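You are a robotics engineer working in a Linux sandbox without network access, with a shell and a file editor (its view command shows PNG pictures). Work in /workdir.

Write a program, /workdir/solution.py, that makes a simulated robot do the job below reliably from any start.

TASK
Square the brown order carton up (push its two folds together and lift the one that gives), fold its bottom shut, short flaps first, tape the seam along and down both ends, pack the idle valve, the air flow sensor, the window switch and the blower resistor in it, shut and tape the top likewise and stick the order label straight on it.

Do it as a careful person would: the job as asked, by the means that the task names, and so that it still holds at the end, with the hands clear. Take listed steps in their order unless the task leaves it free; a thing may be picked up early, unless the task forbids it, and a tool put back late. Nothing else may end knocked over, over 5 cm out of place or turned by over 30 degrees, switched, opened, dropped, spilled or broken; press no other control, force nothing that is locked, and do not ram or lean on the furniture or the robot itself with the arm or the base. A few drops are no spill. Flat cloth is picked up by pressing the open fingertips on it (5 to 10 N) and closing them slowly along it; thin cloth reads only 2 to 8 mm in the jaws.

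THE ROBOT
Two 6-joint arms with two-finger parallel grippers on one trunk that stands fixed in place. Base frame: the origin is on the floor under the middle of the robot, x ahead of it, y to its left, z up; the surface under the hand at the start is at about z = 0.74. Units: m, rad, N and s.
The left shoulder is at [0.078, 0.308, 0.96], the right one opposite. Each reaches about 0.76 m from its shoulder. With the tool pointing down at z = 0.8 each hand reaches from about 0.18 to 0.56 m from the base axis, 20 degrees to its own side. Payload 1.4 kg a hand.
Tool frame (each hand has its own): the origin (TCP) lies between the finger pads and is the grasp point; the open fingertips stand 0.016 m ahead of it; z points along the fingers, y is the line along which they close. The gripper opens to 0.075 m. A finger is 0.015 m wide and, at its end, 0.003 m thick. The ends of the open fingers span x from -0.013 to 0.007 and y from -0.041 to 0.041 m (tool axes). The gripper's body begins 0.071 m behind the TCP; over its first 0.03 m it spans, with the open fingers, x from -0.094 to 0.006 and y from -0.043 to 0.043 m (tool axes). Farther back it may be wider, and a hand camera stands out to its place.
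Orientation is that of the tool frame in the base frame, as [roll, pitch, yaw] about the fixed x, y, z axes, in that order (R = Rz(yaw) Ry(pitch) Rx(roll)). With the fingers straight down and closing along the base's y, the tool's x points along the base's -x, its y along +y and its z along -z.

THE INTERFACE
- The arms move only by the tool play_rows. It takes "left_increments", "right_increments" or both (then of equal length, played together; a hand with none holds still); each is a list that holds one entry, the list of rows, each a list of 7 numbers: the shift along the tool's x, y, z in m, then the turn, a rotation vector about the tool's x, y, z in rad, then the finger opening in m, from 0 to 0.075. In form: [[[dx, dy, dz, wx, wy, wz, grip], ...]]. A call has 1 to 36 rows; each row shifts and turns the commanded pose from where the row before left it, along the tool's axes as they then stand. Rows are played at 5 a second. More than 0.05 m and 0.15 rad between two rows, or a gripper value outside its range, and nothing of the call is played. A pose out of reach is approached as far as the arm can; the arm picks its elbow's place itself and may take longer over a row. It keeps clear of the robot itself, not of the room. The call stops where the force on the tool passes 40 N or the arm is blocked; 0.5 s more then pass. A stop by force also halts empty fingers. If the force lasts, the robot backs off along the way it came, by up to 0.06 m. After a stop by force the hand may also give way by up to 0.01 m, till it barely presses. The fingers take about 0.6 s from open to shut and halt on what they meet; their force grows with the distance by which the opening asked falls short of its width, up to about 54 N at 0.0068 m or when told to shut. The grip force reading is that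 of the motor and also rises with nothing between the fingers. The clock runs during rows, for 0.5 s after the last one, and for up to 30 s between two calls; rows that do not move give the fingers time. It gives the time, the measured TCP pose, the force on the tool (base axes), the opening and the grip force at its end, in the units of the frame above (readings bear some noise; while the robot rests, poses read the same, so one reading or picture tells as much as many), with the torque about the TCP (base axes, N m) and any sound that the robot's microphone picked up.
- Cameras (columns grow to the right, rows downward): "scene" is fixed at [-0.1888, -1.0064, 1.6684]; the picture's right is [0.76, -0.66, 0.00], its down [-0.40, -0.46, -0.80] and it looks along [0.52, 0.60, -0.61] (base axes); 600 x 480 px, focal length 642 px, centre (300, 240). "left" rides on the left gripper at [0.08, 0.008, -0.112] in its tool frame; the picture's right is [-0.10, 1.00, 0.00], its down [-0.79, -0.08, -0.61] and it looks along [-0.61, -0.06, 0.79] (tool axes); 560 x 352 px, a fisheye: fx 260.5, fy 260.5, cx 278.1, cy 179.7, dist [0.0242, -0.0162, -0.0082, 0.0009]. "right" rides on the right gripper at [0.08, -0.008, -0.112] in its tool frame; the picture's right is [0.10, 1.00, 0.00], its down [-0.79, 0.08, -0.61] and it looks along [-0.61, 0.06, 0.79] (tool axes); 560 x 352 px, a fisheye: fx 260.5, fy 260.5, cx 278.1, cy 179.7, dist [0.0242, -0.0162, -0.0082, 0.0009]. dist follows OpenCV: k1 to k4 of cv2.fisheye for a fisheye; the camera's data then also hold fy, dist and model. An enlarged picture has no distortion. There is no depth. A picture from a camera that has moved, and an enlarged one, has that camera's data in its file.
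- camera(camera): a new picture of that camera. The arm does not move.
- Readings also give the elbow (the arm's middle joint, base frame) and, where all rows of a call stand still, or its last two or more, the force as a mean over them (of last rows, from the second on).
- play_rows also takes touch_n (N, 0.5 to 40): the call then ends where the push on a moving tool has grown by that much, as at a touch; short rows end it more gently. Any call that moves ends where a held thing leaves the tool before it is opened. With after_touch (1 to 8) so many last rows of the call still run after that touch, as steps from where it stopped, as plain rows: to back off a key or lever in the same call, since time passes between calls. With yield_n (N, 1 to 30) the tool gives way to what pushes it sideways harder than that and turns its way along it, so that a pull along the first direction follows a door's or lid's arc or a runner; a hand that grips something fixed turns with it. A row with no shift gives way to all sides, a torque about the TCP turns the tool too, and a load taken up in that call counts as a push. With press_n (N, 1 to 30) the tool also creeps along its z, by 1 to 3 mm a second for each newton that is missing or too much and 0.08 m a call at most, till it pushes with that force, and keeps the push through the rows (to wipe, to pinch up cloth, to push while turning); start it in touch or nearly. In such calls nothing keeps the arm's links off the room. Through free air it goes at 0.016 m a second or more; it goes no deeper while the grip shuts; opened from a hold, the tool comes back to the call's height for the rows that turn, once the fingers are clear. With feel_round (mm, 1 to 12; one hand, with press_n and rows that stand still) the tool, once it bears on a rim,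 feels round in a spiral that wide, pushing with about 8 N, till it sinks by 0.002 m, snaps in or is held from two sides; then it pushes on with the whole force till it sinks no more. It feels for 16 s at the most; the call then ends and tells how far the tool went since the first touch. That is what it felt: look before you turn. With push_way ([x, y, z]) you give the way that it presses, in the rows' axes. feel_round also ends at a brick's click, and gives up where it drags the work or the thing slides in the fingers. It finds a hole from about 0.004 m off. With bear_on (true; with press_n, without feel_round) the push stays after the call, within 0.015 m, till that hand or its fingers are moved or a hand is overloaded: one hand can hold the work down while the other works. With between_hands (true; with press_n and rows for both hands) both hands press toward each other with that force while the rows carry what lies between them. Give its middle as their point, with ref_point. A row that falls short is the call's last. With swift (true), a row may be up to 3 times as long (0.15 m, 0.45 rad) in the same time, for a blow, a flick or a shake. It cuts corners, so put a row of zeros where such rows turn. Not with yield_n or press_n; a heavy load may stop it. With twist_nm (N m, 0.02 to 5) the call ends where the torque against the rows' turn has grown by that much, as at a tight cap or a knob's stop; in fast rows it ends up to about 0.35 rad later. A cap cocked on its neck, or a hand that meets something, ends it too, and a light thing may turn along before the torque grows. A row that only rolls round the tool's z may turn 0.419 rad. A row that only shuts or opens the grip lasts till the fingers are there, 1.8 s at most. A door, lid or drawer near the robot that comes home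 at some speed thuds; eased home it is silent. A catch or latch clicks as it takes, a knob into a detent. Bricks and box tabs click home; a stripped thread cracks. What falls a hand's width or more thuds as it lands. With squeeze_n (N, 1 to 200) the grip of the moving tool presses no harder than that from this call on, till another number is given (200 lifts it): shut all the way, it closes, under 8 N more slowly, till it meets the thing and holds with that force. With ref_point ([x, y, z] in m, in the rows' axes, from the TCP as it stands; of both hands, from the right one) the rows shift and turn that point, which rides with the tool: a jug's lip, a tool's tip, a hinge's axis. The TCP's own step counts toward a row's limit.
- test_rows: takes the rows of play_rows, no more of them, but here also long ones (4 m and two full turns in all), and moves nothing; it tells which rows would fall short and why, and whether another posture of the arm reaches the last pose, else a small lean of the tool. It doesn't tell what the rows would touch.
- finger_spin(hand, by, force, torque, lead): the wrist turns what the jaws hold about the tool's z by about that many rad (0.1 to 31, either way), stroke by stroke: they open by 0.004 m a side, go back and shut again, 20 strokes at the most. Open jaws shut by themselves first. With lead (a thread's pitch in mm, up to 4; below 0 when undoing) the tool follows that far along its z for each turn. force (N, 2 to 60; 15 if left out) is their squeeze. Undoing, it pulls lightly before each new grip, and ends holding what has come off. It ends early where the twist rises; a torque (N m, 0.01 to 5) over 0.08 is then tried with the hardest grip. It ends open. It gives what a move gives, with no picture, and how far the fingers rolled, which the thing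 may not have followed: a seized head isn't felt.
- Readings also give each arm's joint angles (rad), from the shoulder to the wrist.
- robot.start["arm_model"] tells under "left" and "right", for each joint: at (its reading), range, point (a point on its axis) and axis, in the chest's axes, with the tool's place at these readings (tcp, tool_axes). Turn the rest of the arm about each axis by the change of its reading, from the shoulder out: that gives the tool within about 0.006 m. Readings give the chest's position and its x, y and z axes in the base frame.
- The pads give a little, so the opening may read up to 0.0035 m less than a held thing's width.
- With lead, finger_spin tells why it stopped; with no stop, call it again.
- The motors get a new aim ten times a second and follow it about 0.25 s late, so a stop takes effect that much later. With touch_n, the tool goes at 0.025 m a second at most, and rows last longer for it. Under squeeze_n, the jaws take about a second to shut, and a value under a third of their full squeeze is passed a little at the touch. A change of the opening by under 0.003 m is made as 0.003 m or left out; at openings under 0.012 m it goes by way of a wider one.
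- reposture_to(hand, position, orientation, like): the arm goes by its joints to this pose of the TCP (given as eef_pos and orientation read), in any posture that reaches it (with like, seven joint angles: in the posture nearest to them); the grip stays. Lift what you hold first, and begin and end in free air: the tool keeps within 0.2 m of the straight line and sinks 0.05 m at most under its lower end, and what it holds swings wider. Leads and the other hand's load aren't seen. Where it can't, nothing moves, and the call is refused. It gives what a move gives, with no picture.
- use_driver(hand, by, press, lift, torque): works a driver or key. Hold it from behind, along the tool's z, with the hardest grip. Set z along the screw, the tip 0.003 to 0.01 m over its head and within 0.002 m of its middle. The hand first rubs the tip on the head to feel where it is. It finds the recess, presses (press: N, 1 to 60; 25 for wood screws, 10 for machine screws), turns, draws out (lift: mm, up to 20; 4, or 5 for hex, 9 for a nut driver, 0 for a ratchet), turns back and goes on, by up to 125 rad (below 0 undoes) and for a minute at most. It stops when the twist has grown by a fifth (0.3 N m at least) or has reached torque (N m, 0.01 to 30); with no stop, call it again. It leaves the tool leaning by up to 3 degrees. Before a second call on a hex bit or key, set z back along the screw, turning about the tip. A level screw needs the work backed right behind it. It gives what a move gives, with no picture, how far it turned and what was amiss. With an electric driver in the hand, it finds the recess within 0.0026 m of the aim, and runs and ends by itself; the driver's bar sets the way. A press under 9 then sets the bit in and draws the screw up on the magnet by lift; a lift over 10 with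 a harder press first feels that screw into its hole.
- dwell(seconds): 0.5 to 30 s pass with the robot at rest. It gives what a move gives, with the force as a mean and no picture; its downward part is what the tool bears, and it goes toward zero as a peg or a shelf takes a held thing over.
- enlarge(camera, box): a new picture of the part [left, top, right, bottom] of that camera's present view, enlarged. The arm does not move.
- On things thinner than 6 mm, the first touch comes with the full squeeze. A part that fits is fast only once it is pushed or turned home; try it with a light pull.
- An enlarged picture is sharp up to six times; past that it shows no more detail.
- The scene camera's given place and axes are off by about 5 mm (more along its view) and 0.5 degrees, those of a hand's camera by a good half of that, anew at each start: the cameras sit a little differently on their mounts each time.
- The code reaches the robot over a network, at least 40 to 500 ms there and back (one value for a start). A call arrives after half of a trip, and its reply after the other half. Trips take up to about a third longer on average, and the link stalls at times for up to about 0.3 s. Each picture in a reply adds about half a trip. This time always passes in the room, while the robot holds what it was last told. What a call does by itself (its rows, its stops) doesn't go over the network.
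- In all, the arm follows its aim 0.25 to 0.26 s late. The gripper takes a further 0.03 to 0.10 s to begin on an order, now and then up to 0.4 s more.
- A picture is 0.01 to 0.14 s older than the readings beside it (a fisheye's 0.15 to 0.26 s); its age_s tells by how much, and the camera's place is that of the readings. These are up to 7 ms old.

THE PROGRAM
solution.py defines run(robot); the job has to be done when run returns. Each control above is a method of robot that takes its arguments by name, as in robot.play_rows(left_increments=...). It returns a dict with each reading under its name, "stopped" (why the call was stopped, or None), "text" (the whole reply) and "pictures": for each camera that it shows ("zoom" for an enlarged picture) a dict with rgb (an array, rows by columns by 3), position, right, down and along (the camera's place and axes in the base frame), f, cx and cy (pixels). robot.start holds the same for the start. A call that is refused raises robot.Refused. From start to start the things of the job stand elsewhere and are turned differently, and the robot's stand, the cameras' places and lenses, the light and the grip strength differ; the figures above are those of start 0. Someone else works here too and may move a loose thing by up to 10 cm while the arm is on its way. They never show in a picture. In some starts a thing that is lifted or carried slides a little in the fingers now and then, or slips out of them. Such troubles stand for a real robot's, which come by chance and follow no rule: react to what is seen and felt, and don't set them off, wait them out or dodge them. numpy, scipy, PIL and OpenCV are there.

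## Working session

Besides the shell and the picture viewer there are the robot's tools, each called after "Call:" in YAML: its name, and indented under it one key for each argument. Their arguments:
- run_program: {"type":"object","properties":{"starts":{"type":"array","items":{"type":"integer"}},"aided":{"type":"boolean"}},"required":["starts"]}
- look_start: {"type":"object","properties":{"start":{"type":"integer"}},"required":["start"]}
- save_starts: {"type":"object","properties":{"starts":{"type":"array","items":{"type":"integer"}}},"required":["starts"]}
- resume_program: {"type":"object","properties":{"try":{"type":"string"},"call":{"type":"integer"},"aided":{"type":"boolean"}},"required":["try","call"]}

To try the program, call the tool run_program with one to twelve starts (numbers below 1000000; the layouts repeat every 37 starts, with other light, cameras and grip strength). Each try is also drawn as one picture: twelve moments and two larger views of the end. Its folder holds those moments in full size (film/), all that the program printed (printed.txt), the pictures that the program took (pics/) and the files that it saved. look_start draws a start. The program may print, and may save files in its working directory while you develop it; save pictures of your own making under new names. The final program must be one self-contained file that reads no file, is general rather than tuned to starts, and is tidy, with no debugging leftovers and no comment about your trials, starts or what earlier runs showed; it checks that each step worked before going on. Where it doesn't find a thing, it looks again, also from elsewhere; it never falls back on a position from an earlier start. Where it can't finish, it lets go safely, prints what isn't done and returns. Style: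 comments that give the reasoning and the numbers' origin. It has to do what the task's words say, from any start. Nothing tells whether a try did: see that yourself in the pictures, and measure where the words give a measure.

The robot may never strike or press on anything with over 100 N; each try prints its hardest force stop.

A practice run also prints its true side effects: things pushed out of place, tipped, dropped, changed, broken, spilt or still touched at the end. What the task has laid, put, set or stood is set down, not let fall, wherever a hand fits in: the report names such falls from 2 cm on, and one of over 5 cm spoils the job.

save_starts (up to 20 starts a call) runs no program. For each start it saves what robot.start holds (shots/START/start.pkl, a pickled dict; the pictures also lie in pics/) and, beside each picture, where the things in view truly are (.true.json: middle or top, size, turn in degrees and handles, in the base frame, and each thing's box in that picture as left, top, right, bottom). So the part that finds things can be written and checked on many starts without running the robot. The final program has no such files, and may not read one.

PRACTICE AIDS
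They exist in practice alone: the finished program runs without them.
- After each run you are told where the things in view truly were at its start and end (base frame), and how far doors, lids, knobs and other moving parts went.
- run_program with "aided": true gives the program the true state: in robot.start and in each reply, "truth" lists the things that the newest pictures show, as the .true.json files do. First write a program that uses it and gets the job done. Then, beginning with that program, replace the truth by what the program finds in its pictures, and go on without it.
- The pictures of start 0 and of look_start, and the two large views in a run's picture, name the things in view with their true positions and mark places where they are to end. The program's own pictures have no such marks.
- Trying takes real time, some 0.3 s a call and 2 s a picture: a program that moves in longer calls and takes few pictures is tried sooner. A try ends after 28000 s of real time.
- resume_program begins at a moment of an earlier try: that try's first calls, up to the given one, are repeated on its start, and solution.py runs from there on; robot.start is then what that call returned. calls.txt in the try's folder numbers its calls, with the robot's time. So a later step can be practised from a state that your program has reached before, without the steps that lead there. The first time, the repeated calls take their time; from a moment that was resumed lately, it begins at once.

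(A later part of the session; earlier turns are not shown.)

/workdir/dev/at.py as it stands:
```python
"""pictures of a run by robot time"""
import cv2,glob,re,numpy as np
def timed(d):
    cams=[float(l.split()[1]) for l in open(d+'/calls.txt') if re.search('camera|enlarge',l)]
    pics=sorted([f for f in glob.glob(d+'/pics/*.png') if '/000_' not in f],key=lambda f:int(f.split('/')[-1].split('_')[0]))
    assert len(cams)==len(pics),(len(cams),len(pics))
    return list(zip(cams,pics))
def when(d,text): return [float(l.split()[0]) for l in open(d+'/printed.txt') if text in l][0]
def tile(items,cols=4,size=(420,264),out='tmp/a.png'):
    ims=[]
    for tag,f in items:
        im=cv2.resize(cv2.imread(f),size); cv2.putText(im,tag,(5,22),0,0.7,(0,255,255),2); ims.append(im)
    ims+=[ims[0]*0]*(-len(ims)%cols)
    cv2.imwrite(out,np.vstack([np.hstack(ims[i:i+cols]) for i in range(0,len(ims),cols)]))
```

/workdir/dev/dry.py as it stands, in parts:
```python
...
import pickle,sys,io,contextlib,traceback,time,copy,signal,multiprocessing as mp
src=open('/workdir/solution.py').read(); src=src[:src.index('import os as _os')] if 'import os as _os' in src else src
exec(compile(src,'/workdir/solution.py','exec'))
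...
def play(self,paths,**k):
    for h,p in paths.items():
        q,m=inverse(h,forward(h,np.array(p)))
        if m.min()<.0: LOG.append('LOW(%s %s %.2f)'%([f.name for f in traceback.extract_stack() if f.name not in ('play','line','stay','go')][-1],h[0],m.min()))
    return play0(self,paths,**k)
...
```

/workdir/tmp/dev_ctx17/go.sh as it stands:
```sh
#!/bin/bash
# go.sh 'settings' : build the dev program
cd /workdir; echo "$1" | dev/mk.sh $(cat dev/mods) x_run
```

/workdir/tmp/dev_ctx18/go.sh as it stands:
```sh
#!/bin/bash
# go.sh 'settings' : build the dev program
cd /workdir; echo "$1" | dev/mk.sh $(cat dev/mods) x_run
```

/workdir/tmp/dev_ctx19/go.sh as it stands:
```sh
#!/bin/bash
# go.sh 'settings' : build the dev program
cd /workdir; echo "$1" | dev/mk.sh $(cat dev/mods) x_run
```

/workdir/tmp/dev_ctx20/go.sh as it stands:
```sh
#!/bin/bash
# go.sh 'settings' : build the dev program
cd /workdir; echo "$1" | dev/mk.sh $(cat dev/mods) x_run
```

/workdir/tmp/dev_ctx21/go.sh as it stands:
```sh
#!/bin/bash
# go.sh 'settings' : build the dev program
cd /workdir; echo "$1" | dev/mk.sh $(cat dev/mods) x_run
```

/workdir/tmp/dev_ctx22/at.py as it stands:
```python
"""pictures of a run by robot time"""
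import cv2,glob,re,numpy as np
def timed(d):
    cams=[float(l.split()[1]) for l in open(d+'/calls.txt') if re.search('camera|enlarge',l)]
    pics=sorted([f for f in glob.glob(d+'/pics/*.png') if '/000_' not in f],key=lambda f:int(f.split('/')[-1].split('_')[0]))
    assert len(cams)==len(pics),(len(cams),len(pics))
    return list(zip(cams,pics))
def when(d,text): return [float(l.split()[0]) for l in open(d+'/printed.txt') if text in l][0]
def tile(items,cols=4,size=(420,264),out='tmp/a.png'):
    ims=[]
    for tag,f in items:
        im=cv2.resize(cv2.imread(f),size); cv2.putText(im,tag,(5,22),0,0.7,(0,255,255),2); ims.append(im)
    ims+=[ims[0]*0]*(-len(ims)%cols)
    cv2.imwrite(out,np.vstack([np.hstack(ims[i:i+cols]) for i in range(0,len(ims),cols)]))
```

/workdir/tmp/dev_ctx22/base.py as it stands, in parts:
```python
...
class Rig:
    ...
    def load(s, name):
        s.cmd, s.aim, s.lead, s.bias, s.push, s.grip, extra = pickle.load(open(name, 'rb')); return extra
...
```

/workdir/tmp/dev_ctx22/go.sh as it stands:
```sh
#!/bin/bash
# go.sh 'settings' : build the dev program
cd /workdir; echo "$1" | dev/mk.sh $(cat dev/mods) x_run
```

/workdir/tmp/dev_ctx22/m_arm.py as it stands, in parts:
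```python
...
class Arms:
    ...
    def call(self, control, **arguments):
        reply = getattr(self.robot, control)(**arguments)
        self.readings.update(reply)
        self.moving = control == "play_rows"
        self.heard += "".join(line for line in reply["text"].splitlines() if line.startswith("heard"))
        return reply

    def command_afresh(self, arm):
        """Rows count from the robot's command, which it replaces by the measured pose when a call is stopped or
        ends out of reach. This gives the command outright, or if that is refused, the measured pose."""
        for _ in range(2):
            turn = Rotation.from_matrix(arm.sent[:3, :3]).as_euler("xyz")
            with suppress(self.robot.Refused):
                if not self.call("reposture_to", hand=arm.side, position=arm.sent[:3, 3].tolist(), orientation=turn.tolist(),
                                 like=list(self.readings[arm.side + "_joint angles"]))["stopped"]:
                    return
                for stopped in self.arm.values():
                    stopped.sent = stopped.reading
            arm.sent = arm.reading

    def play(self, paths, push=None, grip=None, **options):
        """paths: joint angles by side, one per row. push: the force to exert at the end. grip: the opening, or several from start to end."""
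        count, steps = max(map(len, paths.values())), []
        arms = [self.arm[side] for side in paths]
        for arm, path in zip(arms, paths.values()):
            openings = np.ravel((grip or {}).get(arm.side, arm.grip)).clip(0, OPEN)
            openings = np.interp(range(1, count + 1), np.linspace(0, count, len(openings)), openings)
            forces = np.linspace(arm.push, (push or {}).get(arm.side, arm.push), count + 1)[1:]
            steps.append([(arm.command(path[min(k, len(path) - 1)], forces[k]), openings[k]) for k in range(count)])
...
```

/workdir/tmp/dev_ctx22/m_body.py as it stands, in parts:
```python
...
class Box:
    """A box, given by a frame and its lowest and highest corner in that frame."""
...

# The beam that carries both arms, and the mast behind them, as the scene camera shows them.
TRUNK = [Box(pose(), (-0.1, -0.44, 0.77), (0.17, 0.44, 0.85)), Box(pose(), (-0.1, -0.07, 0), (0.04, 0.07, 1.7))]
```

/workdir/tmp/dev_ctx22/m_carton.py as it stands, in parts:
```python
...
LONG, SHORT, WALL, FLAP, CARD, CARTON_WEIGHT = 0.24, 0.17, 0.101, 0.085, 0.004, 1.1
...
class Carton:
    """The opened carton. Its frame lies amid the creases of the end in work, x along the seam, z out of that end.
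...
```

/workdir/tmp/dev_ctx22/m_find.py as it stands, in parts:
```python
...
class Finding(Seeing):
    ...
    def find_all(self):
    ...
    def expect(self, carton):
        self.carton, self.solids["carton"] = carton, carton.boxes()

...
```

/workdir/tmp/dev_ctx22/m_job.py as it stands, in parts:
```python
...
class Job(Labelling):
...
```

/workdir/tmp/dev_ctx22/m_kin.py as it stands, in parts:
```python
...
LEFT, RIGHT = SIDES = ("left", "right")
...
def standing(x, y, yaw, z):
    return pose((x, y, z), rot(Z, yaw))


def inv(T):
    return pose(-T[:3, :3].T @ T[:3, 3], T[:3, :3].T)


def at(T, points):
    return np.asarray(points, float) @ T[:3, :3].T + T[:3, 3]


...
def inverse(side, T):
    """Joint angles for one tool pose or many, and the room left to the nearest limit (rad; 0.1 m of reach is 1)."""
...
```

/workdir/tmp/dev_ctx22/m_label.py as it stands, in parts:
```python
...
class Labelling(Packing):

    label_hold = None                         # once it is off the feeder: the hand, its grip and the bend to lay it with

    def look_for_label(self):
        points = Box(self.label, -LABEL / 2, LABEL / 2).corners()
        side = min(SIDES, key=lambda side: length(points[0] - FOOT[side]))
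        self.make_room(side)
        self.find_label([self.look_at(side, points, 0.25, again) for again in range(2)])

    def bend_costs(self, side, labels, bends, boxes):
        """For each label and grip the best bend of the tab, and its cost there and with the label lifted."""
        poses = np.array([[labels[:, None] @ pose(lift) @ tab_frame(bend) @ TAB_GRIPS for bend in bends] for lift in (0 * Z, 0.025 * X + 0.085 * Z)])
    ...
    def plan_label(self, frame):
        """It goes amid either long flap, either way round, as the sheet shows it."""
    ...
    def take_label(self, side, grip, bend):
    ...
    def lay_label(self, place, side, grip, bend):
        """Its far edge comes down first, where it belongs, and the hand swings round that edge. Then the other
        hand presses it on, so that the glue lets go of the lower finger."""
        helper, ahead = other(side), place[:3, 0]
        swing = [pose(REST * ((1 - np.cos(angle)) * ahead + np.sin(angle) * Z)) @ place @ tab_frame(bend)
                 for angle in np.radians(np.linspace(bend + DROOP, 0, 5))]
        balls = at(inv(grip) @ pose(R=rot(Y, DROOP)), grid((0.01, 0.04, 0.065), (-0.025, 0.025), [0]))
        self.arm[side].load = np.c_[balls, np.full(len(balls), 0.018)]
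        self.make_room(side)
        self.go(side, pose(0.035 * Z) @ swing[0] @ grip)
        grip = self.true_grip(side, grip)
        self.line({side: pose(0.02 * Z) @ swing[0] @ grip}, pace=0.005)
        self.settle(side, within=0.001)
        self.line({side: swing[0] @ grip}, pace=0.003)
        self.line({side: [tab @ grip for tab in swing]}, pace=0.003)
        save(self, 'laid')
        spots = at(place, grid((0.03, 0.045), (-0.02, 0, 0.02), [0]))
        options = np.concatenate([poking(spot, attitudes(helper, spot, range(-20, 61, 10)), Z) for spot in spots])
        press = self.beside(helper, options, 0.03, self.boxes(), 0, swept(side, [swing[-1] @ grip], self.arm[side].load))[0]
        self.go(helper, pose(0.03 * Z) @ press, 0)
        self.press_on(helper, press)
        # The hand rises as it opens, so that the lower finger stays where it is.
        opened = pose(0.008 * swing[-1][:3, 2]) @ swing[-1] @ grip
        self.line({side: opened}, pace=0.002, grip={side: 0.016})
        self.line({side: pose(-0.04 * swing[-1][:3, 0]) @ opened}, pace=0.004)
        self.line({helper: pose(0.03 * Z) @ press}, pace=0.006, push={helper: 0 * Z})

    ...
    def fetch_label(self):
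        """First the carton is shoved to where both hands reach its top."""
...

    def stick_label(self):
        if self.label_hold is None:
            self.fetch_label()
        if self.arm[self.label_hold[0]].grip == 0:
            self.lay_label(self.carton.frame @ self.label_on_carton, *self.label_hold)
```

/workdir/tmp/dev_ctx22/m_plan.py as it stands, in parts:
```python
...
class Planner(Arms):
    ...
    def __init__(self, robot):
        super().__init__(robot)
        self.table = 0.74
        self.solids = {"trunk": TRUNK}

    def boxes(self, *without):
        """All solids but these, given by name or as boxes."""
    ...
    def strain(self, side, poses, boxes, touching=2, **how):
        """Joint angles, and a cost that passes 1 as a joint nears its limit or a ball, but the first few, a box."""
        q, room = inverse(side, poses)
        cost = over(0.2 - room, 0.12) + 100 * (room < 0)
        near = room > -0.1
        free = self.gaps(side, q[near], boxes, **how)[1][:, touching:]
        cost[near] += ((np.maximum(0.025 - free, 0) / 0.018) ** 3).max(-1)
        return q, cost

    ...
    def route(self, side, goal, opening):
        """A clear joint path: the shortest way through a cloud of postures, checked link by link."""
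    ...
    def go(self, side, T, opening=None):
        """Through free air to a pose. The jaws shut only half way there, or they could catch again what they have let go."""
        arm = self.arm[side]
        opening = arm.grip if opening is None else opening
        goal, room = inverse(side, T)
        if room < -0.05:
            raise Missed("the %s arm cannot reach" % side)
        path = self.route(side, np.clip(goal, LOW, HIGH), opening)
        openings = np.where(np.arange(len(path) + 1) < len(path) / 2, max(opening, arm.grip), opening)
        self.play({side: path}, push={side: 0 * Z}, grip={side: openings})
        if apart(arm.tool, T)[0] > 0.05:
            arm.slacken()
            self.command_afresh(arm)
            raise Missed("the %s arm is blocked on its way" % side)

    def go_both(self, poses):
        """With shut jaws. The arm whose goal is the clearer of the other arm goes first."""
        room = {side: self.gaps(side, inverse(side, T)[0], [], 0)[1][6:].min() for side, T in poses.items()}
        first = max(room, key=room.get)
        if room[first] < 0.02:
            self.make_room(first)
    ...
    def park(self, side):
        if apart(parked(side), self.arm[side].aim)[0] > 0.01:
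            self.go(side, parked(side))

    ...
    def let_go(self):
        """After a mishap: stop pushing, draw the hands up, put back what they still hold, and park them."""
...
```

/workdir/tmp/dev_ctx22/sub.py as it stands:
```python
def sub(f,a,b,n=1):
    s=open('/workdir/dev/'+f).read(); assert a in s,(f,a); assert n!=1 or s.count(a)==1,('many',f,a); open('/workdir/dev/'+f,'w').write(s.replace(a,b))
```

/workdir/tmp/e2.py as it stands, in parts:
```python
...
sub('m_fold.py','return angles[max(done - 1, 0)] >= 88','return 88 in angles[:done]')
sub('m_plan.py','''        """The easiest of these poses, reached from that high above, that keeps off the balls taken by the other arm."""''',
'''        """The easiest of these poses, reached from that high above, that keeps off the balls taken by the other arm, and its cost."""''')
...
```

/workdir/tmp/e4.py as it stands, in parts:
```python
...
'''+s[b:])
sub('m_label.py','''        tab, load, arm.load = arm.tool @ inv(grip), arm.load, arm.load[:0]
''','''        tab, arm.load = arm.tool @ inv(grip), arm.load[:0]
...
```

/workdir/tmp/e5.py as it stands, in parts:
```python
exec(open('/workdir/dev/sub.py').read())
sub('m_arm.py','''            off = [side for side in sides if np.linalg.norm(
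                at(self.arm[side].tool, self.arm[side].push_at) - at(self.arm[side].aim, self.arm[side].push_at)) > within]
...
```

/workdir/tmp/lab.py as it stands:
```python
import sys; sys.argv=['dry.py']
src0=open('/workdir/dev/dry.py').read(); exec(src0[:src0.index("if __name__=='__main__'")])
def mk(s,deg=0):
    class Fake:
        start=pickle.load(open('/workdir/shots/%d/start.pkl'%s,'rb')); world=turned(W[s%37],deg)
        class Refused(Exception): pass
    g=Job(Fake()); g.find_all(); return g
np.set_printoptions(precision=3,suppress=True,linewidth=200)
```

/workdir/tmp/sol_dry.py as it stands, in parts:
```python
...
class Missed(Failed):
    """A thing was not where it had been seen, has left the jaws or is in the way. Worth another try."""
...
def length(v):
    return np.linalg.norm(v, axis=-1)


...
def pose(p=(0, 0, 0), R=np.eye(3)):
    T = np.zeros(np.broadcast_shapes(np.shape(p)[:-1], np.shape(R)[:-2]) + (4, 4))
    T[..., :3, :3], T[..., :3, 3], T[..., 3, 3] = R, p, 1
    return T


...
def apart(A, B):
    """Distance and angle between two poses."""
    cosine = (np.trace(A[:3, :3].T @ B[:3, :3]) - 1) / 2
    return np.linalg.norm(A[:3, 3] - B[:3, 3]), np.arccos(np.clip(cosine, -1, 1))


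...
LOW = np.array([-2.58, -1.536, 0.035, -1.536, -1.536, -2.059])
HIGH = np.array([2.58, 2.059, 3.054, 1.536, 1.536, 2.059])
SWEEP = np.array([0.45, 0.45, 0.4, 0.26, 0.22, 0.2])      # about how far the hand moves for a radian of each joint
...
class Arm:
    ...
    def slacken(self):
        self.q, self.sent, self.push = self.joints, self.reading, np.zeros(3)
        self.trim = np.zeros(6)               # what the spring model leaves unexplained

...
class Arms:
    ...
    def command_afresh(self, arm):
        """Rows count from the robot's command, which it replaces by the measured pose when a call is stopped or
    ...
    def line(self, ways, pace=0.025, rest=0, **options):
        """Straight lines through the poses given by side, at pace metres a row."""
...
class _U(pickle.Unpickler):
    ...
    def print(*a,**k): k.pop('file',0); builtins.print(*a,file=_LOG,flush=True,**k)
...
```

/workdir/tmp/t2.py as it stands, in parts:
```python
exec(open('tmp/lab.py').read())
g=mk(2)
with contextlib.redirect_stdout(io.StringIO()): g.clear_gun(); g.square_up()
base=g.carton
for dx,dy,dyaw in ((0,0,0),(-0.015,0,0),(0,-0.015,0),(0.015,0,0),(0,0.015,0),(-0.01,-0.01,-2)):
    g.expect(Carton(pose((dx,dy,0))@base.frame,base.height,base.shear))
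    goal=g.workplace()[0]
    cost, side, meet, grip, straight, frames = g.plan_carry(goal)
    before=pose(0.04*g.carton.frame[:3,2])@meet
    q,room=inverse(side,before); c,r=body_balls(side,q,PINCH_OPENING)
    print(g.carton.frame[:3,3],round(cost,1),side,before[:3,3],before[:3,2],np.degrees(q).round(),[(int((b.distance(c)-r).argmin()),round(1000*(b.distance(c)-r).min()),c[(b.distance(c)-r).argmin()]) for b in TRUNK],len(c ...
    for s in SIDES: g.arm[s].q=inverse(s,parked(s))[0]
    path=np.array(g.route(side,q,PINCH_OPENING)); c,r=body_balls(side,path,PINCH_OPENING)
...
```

```bash
cd /workdir; python3 - <<'E'
exec(open('/workdir/dev/sub.py').read())
sub('m_body.py','''# The beam that carries both arms, and the mast behind them, as the scene camera shows them.
TRUNK = [Box(pose(), (-0.1, -0.44, 0.77), (0.17, 0.44, 0.85)),''','''# The beam that carries both arms, and the mast behind them, as the scene camera shows them. The robot halts
# a hand that comes near the beam, and a moving hand sinks by 0.01 and more, so the beam is taken 0.02 higher.
TRUNK = [Box(pose(), (-0.1, -0.44, 0.77), (0.17, 0.44, 0.87)),''')
sub('m_plan.py','''        self.solids = {"trunk": TRUNK}
''','''        self.solids = {"trunk": TRUNK}
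        self.shunned = {side: [] for side in SIDES}       # postures that the arm did not get to: a new try takes another
''')
sub('m_plan.py','''        near = room > -0.1
''','''        cost += sum(3 * (length((q - posture) * SWEEP) < 0.06) for posture in self.shunned[side])
        near = room > -0.1
''')
sub('m_plan.py','''        path = self.route(side, np.clip(goal, LOW, HIGH), opening)
        openings = np.where(np.arange(len(path) + 1) < len(path) / 2, max(opening, arm.grip), opening)
        self.play({side: path}, push={side: 0 * Z}, grip={side: openings})
        if apart(arm.tool, T)[0] > 0.05:
            arm.slacken()
            self.command_afresh(arm)
            raise Missed("the %s arm is blocked on its way" % side)
''','''        try:
            path = self.route(side, np.clip(goal, LOW, HIGH), opening)
            openings = np.where(np.arange(len(path) + 1) < len(path) / 2, max(opening, arm.grip), opening)
            self.play({side: path}, push={side: 0 * Z}, grip={side: openings})
            if apart(arm.tool, T)[0] > 0.05:
                arm.slacken()
                self.command_afresh(arm)
                raise Missed("the %s arm is blocked on its way" % side)
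        except Missed:
            if not arm.held:
                self.shunned[side].append(goal)
            raise
''')
sub('m_label.py','''    label_hold = None                         # once it is off the feeder: the hand, its grip and the bend to lay it with
''','''    label_hold = None                         # once it is off the feeder: the hand, its grip and the bend to lay it with
    label_laid = False
''')
sub('m_label.py','''        self.line({side: opened}, pace=0.002, grip={side: 0.016})
''','''        self.line({side: opened}, pace=0.002, grip={side: 0.016})
        self.label_laid = True
''')
sub('m_label.py','''    def stick_label(self):
        if self.label_hold is None:
            self.fetch_label()
        if self.arm[self.label_hold[0]].grip == 0:
            self.lay_label(self.carton.frame @ self.label_on_carton, *self.label_hold)
''','''    def label_on_feeder(self):
        with suppress(Failed):
            self.look_for_label()
            return True
        return False

    def stick_label(self):
        """The jaws cannot feel paper, so after a mishap only a look at the feeder tells whether they have got the label."""
        if self.label_laid:
            return
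        if self.label_hold is None or self.label_on_feeder():
            self.fetch_label()
        self.lay_label(self.carton.frame @ self.label_on_carton, *self.label_hold)
''')
E
dev/go.sh 'LAST=4' >/dev/null; cp solution.py tmp/sol_dry.py; sed "s#/workdir/solution.py#/workdir/tmp/sol_dry.py#g" dev/dry.py > tmp/dry_bg.py; python3 tmp/t2.py | grep -v "^    "; (OVER=0 nohup python3 tmp/dry_bg.py all > tmp/dry4.txt 2>&1 &)
cat > solution.py <<'E'
def run(robot):
    s=robot.start
    print(s['text']); print('stopped',s.get('stopped'))
    robot.dwell(seconds=0.6)
    robot.camera(camera='left'); robot.camera(camera='scene'); robot.camera(camera='right')
    print(robot.test_rows(left_increments=[[[0,0,0,0,0,0,0.055]]])['text'])
    r=robot.play_rows(left_increments=[[[0,0,0,0,0,0,0.055]]*2]); print(r['text'])
E
```

```text
[ 0.316 -0.235  0.827] 1.7 left [ 0.211 -0.228  0.916] [ 0.313 -0.918 -0.242] [-80.  31. 120. -46.   8.  45.] [(9, 16, array([ 0.158, -0.185,  0.902])), (30, 19, array([0.101, 0.073, 1.174]))] 36
[ 0.301 -0.235  0.827] 1.9 left [ 0.196 -0.228  0.916] [ 0.313 -0.918 -0.242] [-82.  30. 121. -47.  10.  44.] [(1, 15, array([ 0.176, -0.239,  0.89 ])), (30, 10, array([0.092, 0.073, 1.175]))] 36
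[ 0.316 -0.25   0.827] 1.7 left [ 0.211 -0.243  0.916] [ 0.313 -0.918 -0.242] [-80.  33. 116. -45.   9.  45.] [(9, 16, array([ 0.158, -0.2  ,  0.902])), (31, 18, array([0.097, 0.089, 1.213]))] 36
[ 0.331 -0.235  0.827] 1.6 left [ 0.222 -0.204  0.918] [ 0.419 -0.837 -0.354] [-80.  26. 119. -33.  16.  43.] [(9, 24, array([ 0.164, -0.167,  0.91 ])), (30, 18, array([0.096, 0.089, 1.191]))] 36
[ 0.316 -0.22   0.827] 1.7 left [ 0.211 -0.213  0.916] [ 0.313 -0.918 -0.242] [-79.  28. 124. -48.   8.  45.] [(9, 16, array([ 0.158, -0.17 ,  0.902])), (30, 20, array([0.101, 0.083, 1.177]))] 36
[ 0.306 -0.245  0.827] 1.7 left [ 0.201 -0.238  0.916] [ 0.313 -0.918 -0.242] [-81.  32. 118. -45.  10.  44.] [(9, 16, array([ 0.148, -0.195,  0.902])), (30, 13, array([0.095, 0.067, 1.172]))] 36
```

Call:
resume_program:
  try: "116_start182"
  call: 627

```text
start 182: the program ran to its end; ended at 1456 s after 6 calls; force stops 0; side effects: wj label is still touched; picture: runs/122_start182/film.png
truly, at the start (base frame, m): brown order carton middle [0.537, -0.177, 0.751], turned -98.0 degrees; idle valve middle [0.399, 0.016, 0.767], turned 36.0 degrees; brown order carton inside top [0.493, -0.171, 0.838], turned -98.0 degrees; air flow sensor middle [0.507, 0.263, 0.762], turned 56.0 degrees; window switch middle [0.354, -0.161, 0.765], turned 85.0 degrees; blower resistor middle [0.429, 0.11, 0.764], turned -3.0 degrees; order label middle [0.654, 0.08, 0.825], turned -104.0 degrees; brown order carton front bottom flap middle [0.444, -0.164, 0.751], turned to 0.0 degrees (shut 90.0, open 0.0); brown order carton left bottom flap middle [0.453, -0.129, 0.758], turned to 0.0 degrees (shut 90.0, open 0.0); brown order carton back bottom flap middle [0.42,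 -0.332, 0.761], turned to 0.0 degrees (shut 90.0, open 0.0); brown order carton left wall middle [0.542, -0.142, 0.758], turned to 2.0 degrees (shut 90.0, open 0.0); brown order carton right bottom flap middle [0.419, -0.367, 0.754], turned to -0.0 degrees (shut 90.0, open 0.0); brown order carton back wall middle [0.513, -0.345, 0.761], turned to 178.0 degrees (shut 90.0, open 0.0); brown order carton right wall middle [0.508, -0.38, 0.754], turned to 2.0 degrees (shut 90.0, open 0.0); brown order carton left top flap middle [0.631, -0.155, 0.758], turned to 0.0 degrees (shut 90.0, open 0.0); brown order carton front top flap middle [0.63, -0.19, 0.751], turned to 0.0 degrees (shut 90.0, open 0.0)
truly, at the end (base frame, m): brown order carton middle [0.57, -0.158, 0.802], turned -52.0 degrees; order label middle [0.654, 0.08, 0.825], turned -104.0 degrees; label feeder middle [0.68, 0.074, 0.787], turned -104.0 degrees; brown order carton left wall middle [0.427, -0.116, 0.802], turned to 89.0 degrees (shut 90.0, open 0.0); brown order carton front bottom flap middle [0.535, -0.184, 0.751], turned to 90.0 degrees (shut 90.0, open 0.0); brown order carton front top flap middle [0.535, -0.184, 0.852], turned to 90.3 degrees (shut 90.0, open 0.0); brown order carton left top flap middle [0.454, -0.15, 0.849], turned to 90.0 degrees (shut 90.0, open 0.0); brown order carton back bottom flap middle [0.468, -0.24, 0.751], turned to 90.0 degrees (shut 90.0, open 0.0); brown order carton back top flap middle [0.468, -0.24, 0.852], turned to 90.2 degrees (shut 90.0, open 0.0); brown order carton right top flap middle [0.55, -0.275, 0.849], turned to 90.0 degrees (shut 90.0, open 0.0); brown order carton back wall middle [0.434, -0.267, 0.802], turned to 91.0 degrees (shut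 90.0, open 0.0); brown order carton right wall middle [0.577, -0.309, 0.802], turned to 89.0 degrees (shut 90.0, open 0.0)
truly, parts that move: brown order carton front bottom flap turns from 90 (shut) to 0 (open) degrees: 0 at the start, -3.5 to 90.3 on the way, 90 at the end; brown order carton left bottom flap turns from 90 (shut) to 0 (open) degrees: 0 at the start, 0 to 118.1 on the way, 89.7 at the end; brown order carton back bottom flap turns from 90 (shut) to 0 (open) degrees: 0 at the start, -14.5 to 90.3 on the way, 90 at the end; brown order carton left wall turns from 90 (shut) to 0 (open) degrees: 2 at the start, 2 to 135 on the way, 89 at the end; brown order carton right bottom flap turns from 90 (shut) to 0 (open) degrees: -0 at the start, -0.9 to 157.3 on the way, 89.7 at the end; brown order carton back wall turns from 90 (shut) to 0 (open) degrees: 178 at the start, 45 to 178 on the way, 91 at the end; brown order carton right wall turns from 90 (shut) to 0 (open) degrees: 2 at the start, 2 to 135 on the way, 89 at the end; brown order carton left top flap turns from 90 (shut) to 0 (open) degrees: 0 at the start, 0 to 121.6 on the way, 90 at the end
clock: 1452.0
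left_eef_pos: [0.5971, 0.0951, 0.8158]
left_orientation: [-1.719, -0.047, -2.323]
left_ft_force: [1.6, 1.9, 2.9]
left_wrist_torque: [-0.05, 0.08, -0.01]
left_finger_gap: 0.0554
left_finger_force: 0.9
left_joint angles: [0.133, 1.127, 0.0, 1.756, -1.131, 0.951, 1.511]
left_elbow: [0.3162, 0.2659, 1.073]
right_eef_pos: [0.2706, -0.4603, 1.1408]
right_orientation: [-3.093, 0.646, 2.526]
right_ft_force: [1.2, 0.3, 2.3]
right_wrist_torque: [-0.04, -0.07, 0.08]
right_finger_gap: 0.0
right_finger_force: 40.6
right_joint angles: [-0.621, -0.272, 0.0, 1.471, 1.297, 1.616, -0.003]
right_elbow: [0.018, -0.2699, 1.2141]
left joints allow a turn about the tool's z of: [3.491, -0.524]
chest position: [-0.0001, -0.0001, 0.96]
chest axes: [[1.0, 0.0, 0.0], [0.0, 1.0, 0.0], [0.0, 0.0, 1.0]]
stopped None
every row is in reach
clock: 1455.7
left_eef_pos: [0.5971, 0.095, 0.8158]
left_orientation: [-1.719, -0.047, -2.323]
left_ft_force: [1.6, 0.7, 4.7]
left_mean force: [1.67, 0.83, 4.08]
left_wrist_torque: [-0.09, 0.12, 0.0]
left_finger_gap: 0.0554
left_finger_force: 0.9
left_joint angles: [0.133, 1.127, 0.0, 1.756, -1.131, 0.951, 1.511]
left_elbow: [0.3162, 0.2659, 1.073]
right_eef_pos: [0.2706, -0.4603, 1.1408]
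right_orientation: [-3.093, 0.646, 2.526]
right_ft_force: [1.3, 0.3, 1.0]
right_mean force: [1.24, -0.17, 1.72]
right_wrist_torque: [-0.04, -0.05, 0.08]
right_finger_gap: 0.0
right_finger_force: 41.5
right_joint angles: [-0.621, -0.272, 0.0, 1.471, 1.297, 1.616, -0.003]
right_elbow: [0.018, -0.2699, 1.2141]
left joints allow a turn about the tool's z of: [3.491, -0.524]
chest position: [-0.0001, -0.0001, 0.96]
chest axes: [[1.0, 0.0, 0.0], [0.0, 1.0, 0.0], [0.0, 0.0, 1.0]]
```

```bash
cd /workdir; ls runs/122_start182/pics runs/119_start182/pics | grep png | tr '\n' ' '; python3 - <<'E'
import cv2,glob,numpy as np
exec(open('dev/at.py').read())
a=sorted(glob.glob('runs/122_start182/pics/*.png')); a=[f for f in a if '/000_' not in f]
b=[f for t,f in timed('runs/119_start182')][-4:]
tile([(f.split('/')[1][:3]+' '+f.split('/')[-1],f) for f in a+b[:3]],3,(560,352),'tmp/b182.png')
E
cut -c1-330 tmp/dry4.txt | grep -v "^[0-9]*: $" | awk '{n=0; for(i=1;i<=NF;i++) if($i ~ /^carry/) s=s" "$i" "$(i+1); print $1, s, ($0 ~ /MISSED|FAILED|LOW/ ? "!!" : ""); s=""}' | tr '\n' ';'; grep -c "=> ok" tmp/dry4.txt; grep -o "^[0-9]*:\|MISSED([^)]*)\|FAILED.*" tmp/dry4.txt | tr '\n' ' '
```

```text
000_left.png 000_right.png 000_scene.png 004_left.png 005_right.png 009_left.png 010_right.png 014_left.png 015_right.png 019_left.png 020_right.png 025_left.png 026_right.png 030_left.png 031_right.png 035_left.png 036_right.png 043_left.png 047_left.png 057_left.png 058_scene.png 061_left.png 062_scene.png 687_left.png 688_scene.png 689_right.png 0:  carry_L 1.0, !!;1:  carry_L 0.9 ;2:  carry_L 1.7, ;3:  carry_L 1.0, !!;4:  carry_L 1.4, ;5:  carry_L 2.0, ;6:  carry_L 0.7, !!;7:  carry_L 0.9, !!;8:  carry_L 0.6, !!;9:  carry_R 2.1, !!;10:  carry_L 1.2 ;11:  carry_L 1.0, ;12:  carry_L 0.8, !!;13: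  carry_L 0.9, !!;14:  carry_L 1.5, !!;15:  carry_L 0.6, !!;16:  carry_R 10.0, carry_R 0.9, !!;17:  carry_L 1.2 ;18:  carry_L 0.6, !!;19:  carry_L 0.6, !!;20:  carry_L 0.6 ;21:  carry_L 3.1, ;22:  carry_L 1.3 ;23:  carry_L 0.8, !!;24:  carry_L 0.6, !!;25:  carry_L 0.9, !!;26:  carry_L 0.9, !!;27:  carry_L 1.0, ;28:  carry_L 0.7, !!;29:  carry_L 0.8, !!;30:  carry_L 0.5, !!;31:  carry_L 0.9, !!;32:  carry_L 0.8, ;33:  carry_L 0.7, ;34:  carry_L 0.9, !!;35:  carry_L 1.9 ;36:  carry_L 1.8, ;37
0: MISSED(left arm cannot reach in worker>one>let_go) 1: 2: 3: MISSED(left arm cannot reach in worker>one>let_go) 4: 5: 6: MISSED(left arm cannot reach in worker>one>let_go) 7: MISSED(left arm cannot reach in worker>one>let_go) 8: MISSED(left arm cannot reach in worker>one>let_go) 9: MISSED(right arm cannot reach in worker>one>let_go) 10: 11: 12: MISSED(left arm cannot reach in worker>one>let_go) 13: MISSED(left arm cannot reach in worker>one>let_go) 14: MISSED(left arm cannot reach in worker>one>let_go) 15: MISSED(left arm cannot reach in worker>one>let_go) 16: MISSED(right arm cannot reach in worker>one>let_go) 17: 18: MISSED(left arm cannot reach in worker>one>let_go) 19: MISSED(left arm cannot reach in worker>one>let_go) 20: 21: 22: 23: MISSED(left arm cannot reach in worker>one>let_go) 24: MISSED(left arm cannot reach in worker>one>let_go) 25: MISSED(left arm cannot reach in worker>one>let_go) 26: MISSED(left arm cannot reach in worker>one>let_go) 27: 28: MISSED(left arm cannot reach in worker>one>let_go) 29: MISSED(left arm cannot reach in worker>one>let_go) 30: MISSED(left arm cannot reach in worker>one>let_go) 31: MISSED(left arm cannot reach in worker>one>let_go) 32: 33: 34: MISSED(left arm cannot reach in worker>one>let_go) 35: 36: 
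```

View /workdir/tmp/b182.png

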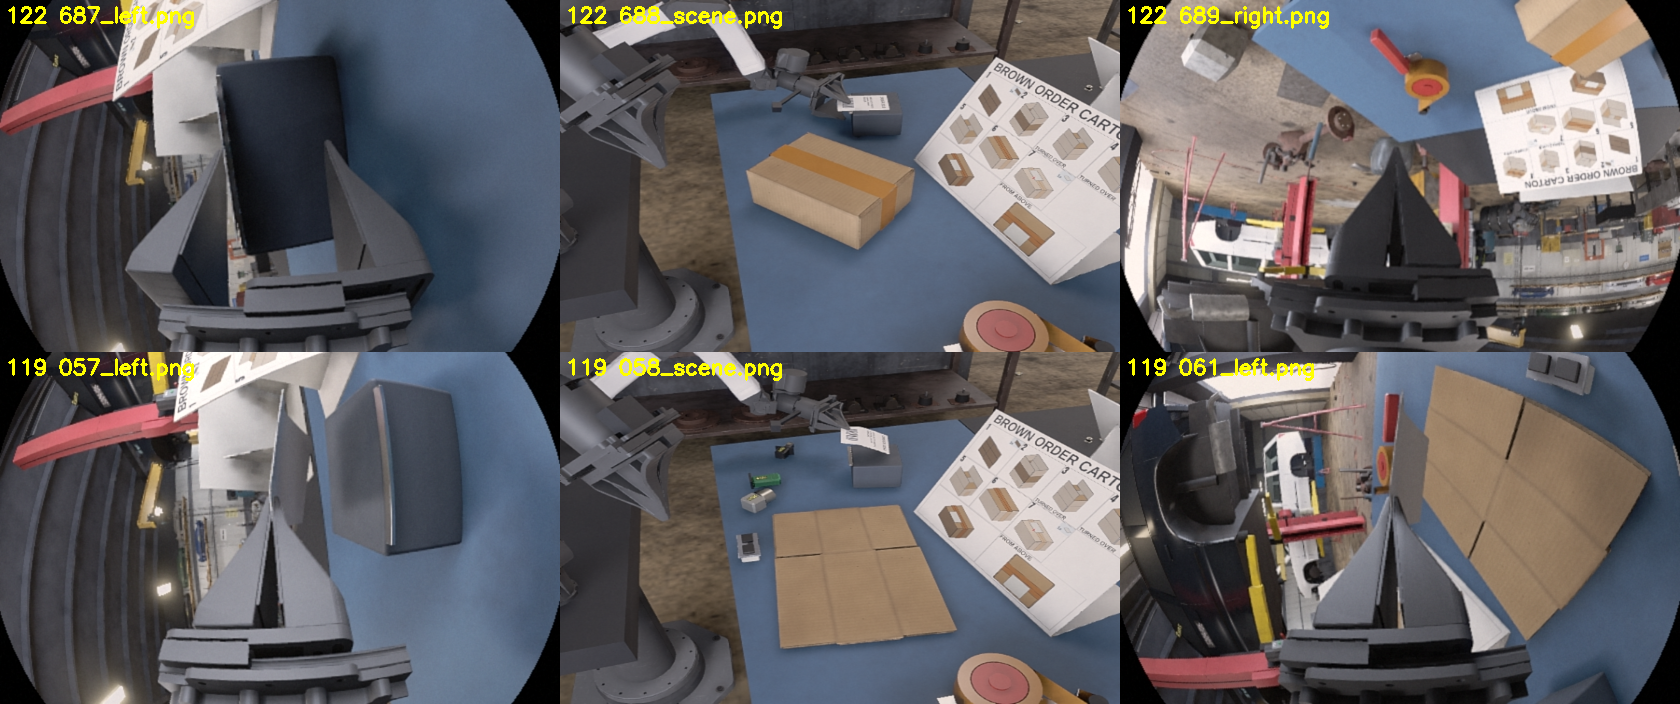

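```bash
cd /workdir; dev/go.sh 'LAST=13' >/dev/null; cat > tmp/t3.py <<'E'
exec(open('tmp/lab.py').read())
import json
def cam(f):
    j=json.load(open(f)); return pose(j['position'],np.array([j['right'],j['down'],j['along']]).T)
R=pose([0.5971, 0.0951, 0.8158],Rotation.from_euler('xyz',[-1.719, -0.047, -2.323]).as_matrix())
E_=inv(R)@cam('runs/122_start182/pics/687_left.json')
good=cam('runs/119_start182/pics/057_left.json')@inv(E_)
qg=np.degrees(inverse(LEFT,good)[0]); qb=np.degrees(inverse(LEFT,R)[0])
print('good lifted reading',good[:3,3],qg); print('good at label ~',(pose((-0.0117,0.003,-0.068))@good)[:3,3],np.degrees(inverse(LEFT,pose((-0.0117,0.003,-0.068))@good)[0]))
print('bad',R[:3,3],qb)
for n in ('004_left','009_left','014_left','019_left','035_left'):
    print([cam('runs/%s_start182/pics/%s.json'%(r,n))[:3,3] for r in (116,118,119)])
E
python3 tmp/t3.py; tail -12 runs/122_start182/calls.txt; head -3 runs/122_start182/calls.txt; ls runs/122_start182
```

```text
good lifted reading [0.609 0.118 0.914] [ -4.446  50.684 102.952 -56.982 -39.096 -89.805]
good at label ~ [0.597 0.121 0.846] [ -4.18   61.362 103.156 -67.839 -39.361 -89.765]
bad [0.597 0.095 0.816] [ -7.579  64.584 100.637 -64.787 -35.468 -86.624]
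[array([0.249, 0.01 , 1.29 ]), array([0.249, 0.01 , 1.29 ]), array([0.249, 0.01 , 1.29 ])]
[array([ 0.176, -0.046,  1.073]), array([ 0.175, -0.047,  1.073]), array([ 0.176, -0.048,  1.073])]
[array([0.212, 0.21 , 1.138]), array([0.212, 0.21 , 1.138]), array([0.212, 0.21 , 1.138])]
[array([0.179, 0.169, 1.076]), array([0.18 , 0.169, 1.075]), array([0.179, 0.17 , 1.076])]
[array([0.232, 0.28 , 1.025]), array([0.232, 0.279, 1.026]), array([0.232, 0.279, 1.026])]
622 1445.4 s play_rows
623 1447.1 s play_rows
624 1448.6 s play_rows
625 1449.8 s play_rows
626 1450.9 s play_rows
627 1452.0 s play_rows
628 1453.3 s dwell
629 1453.5 s camera
630 1453.9 s camera
631 1454.2 s camera
632 1454.5 s test_rows
633 1455.7 s play_rows
1 6.4 s play_rows
2 7.7 s dwell
3 7.9 s camera
calls.txt
film
film.png
pics
printed.txt
solution.py
```

```bash
cd /workdir; python3 - <<'E'
exec(open('/workdir/dev/sub.py').read())
s=open('dev/m_arm.py').read()
old=s[s.index('    def command_afresh'):s.index('    def play(')]
sub('m_arm.py',old,'''    def command_outright(self, arm):
        """Make the pose last sent the robot's command, from which the next row counts. Tells whether that worked."""
        turn = Rotation.from_matrix(arm.sent[:3, :3]).as_euler("xyz")
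        with suppress(self.robot.Refused):
            if not self.call("reposture_to", hand=arm.side, position=arm.sent[:3, 3].tolist(), orientation=turn.tolist(),
                             like=list(self.readings[arm.side + "_joint angles"]))["stopped"]:
                return True
            for stopped in self.arm.values():
                stopped.sent = stopped.reading
        return False

    def command_afresh(self, arm):
        """The robot replaces its command by the measured pose when a call is stopped or ends out of reach."""
        if not self.command_outright(arm):
            arm.sent = arm.reading
            self.command_outright(arm)

''')
sub('m_plan.py','''            if apart(arm.tool, T)[0] > 0.05:
''','''            # Friction leaves up to 0.015 and 0.04 rad. More may mean that the robot counts from another pose than was sent.
            if np.greater(apart(arm.tool, T), (0.022, 0.07)).any():
                print('  RESYNC', side, apart(arm.tool, T))
                self.command_outright(arm)
                print('     now', apart(arm.tool, T))
            if apart(arm.tool, T)[0] > 0.05:
''')
E
cat > tmp/set.txt <<'E'
LIMIT=1500; LAST=4
_run=run
def run(robot):
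    P=builtins.print
    x=[t for t in robot.start['truth'] if 'carton inside' in t['name']] if isinstance(robot.start['truth'],list) else []
    if not x or x[0]['top'][0]<0.4: return _run(robot)
    g=Job(robot); g.find_all(); g.solids['parts']=[]
    g.park(RIGHT); g.park(LEFT)
    g.expect(Carton(standing(0.42,-0.2,-62,g.table+WALL+CARD),WALL+CARD)); g.carton.folded=dict.fromkeys(g.carton.folded,90); g.expect(g.carton)
    P('on feeder before',g.label_on_feeder())
    cost, side, grip, first, place, last = g.plan_label(g.carton.frame)
    arm=g.arm[side]; arm.sent=pose((0,0.02,-0.025))@arm.sent
    g.take_label(side,grip,first); P('lag',arm.lag)
    g.let_go()
    P('on feeder after',g.label_on_feeder())
E
dev/go.sh "$(cat tmp/set.txt)"; grep -n "truth" dev/x_*.py | head -5 | cut -c1-220
```

```text
dev/x_fold.py:19:def truth_line():
dev/x_fold.py:24:    print('  seen [%d] t=%.0f match %.3f'%(NCALL[0],g.readings['clock'],match),c.middle.round(3),'yaw %.1f shear %.1f'%(heading(c.frame[:3,0]),c.shear),'moved',((c.middle-g.carton.middle)*1000).round()[:
dev/x_fold.py:31:    a=g.arm[RIGHT]; G=a.tool@inv(g.gun_hold); TRUTH.clear(); (TRACE>1 or pic and 'truth' in g.readings) and cam(g,'scene'); t=TRUTH.get('red tape gun'); C=g.carton.frame; B=box_of(TRUTH,0); e=''
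dev/x_fold.py:34:    print('  [%d] gap %.4f roller'%(NCALL[0],a.gap),(at(inv(C)@G,ROLLER)*1000).round(),'F',(a.force@C[:3,:3]).round(),e,*[x for x in truth_line().split() if x[0] in 'fb' and 30<int(x.split('=')[1])<89])
```

```bash
cd /workdir; grep -n "TRUTH.update\|'truth'" solution.py | head -4 | cut -c1-260; python3 - <<'E'
s=open('tmp/set.txt').read()
s=s.replace("""    x=[t for t in robot.start['truth'] if 'carton inside' in t['name']] if isinstance(robot.start['truth'],list) else []
""","""    tr=robot.start['truth']; tr=tr.get('things',[]) if isinstance(tr,dict) else tr
    x=[t for t in tr if 'carton inside' in t['name']]
""")
open('tmp/set.txt','w').write(s)
E
dev/go.sh "$(cat tmp/set.txt)"
```

```text
2803:    for t in r.get('truth', []): TRUTH[t['name'].replace('brown order carton ', '')] = t
2809:            if l.strip() and not l.startswith(('clock', 'left_', 'right_', 'chest', 'left joints', 'right joints', 'truth', 'stops so far')): print('   >> [%d]' % NCALL[0], l[:200])
2923:    a=g.arm[RIGHT]; G=a.tool@inv(g.gun_hold); TRUTH.clear(); (TRACE>1 or pic and 'truth' in g.readings) and cam(g,'scene'); t=TRUTH.get('red tape gun'); C=g.carton.frame; B=box_of(TRUTH,0); e=''
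2968:    x=[t for t in robot.start['truth'] if 'carton inside' in t['name']] if isinstance(robot.start['truth'],list) else []
```

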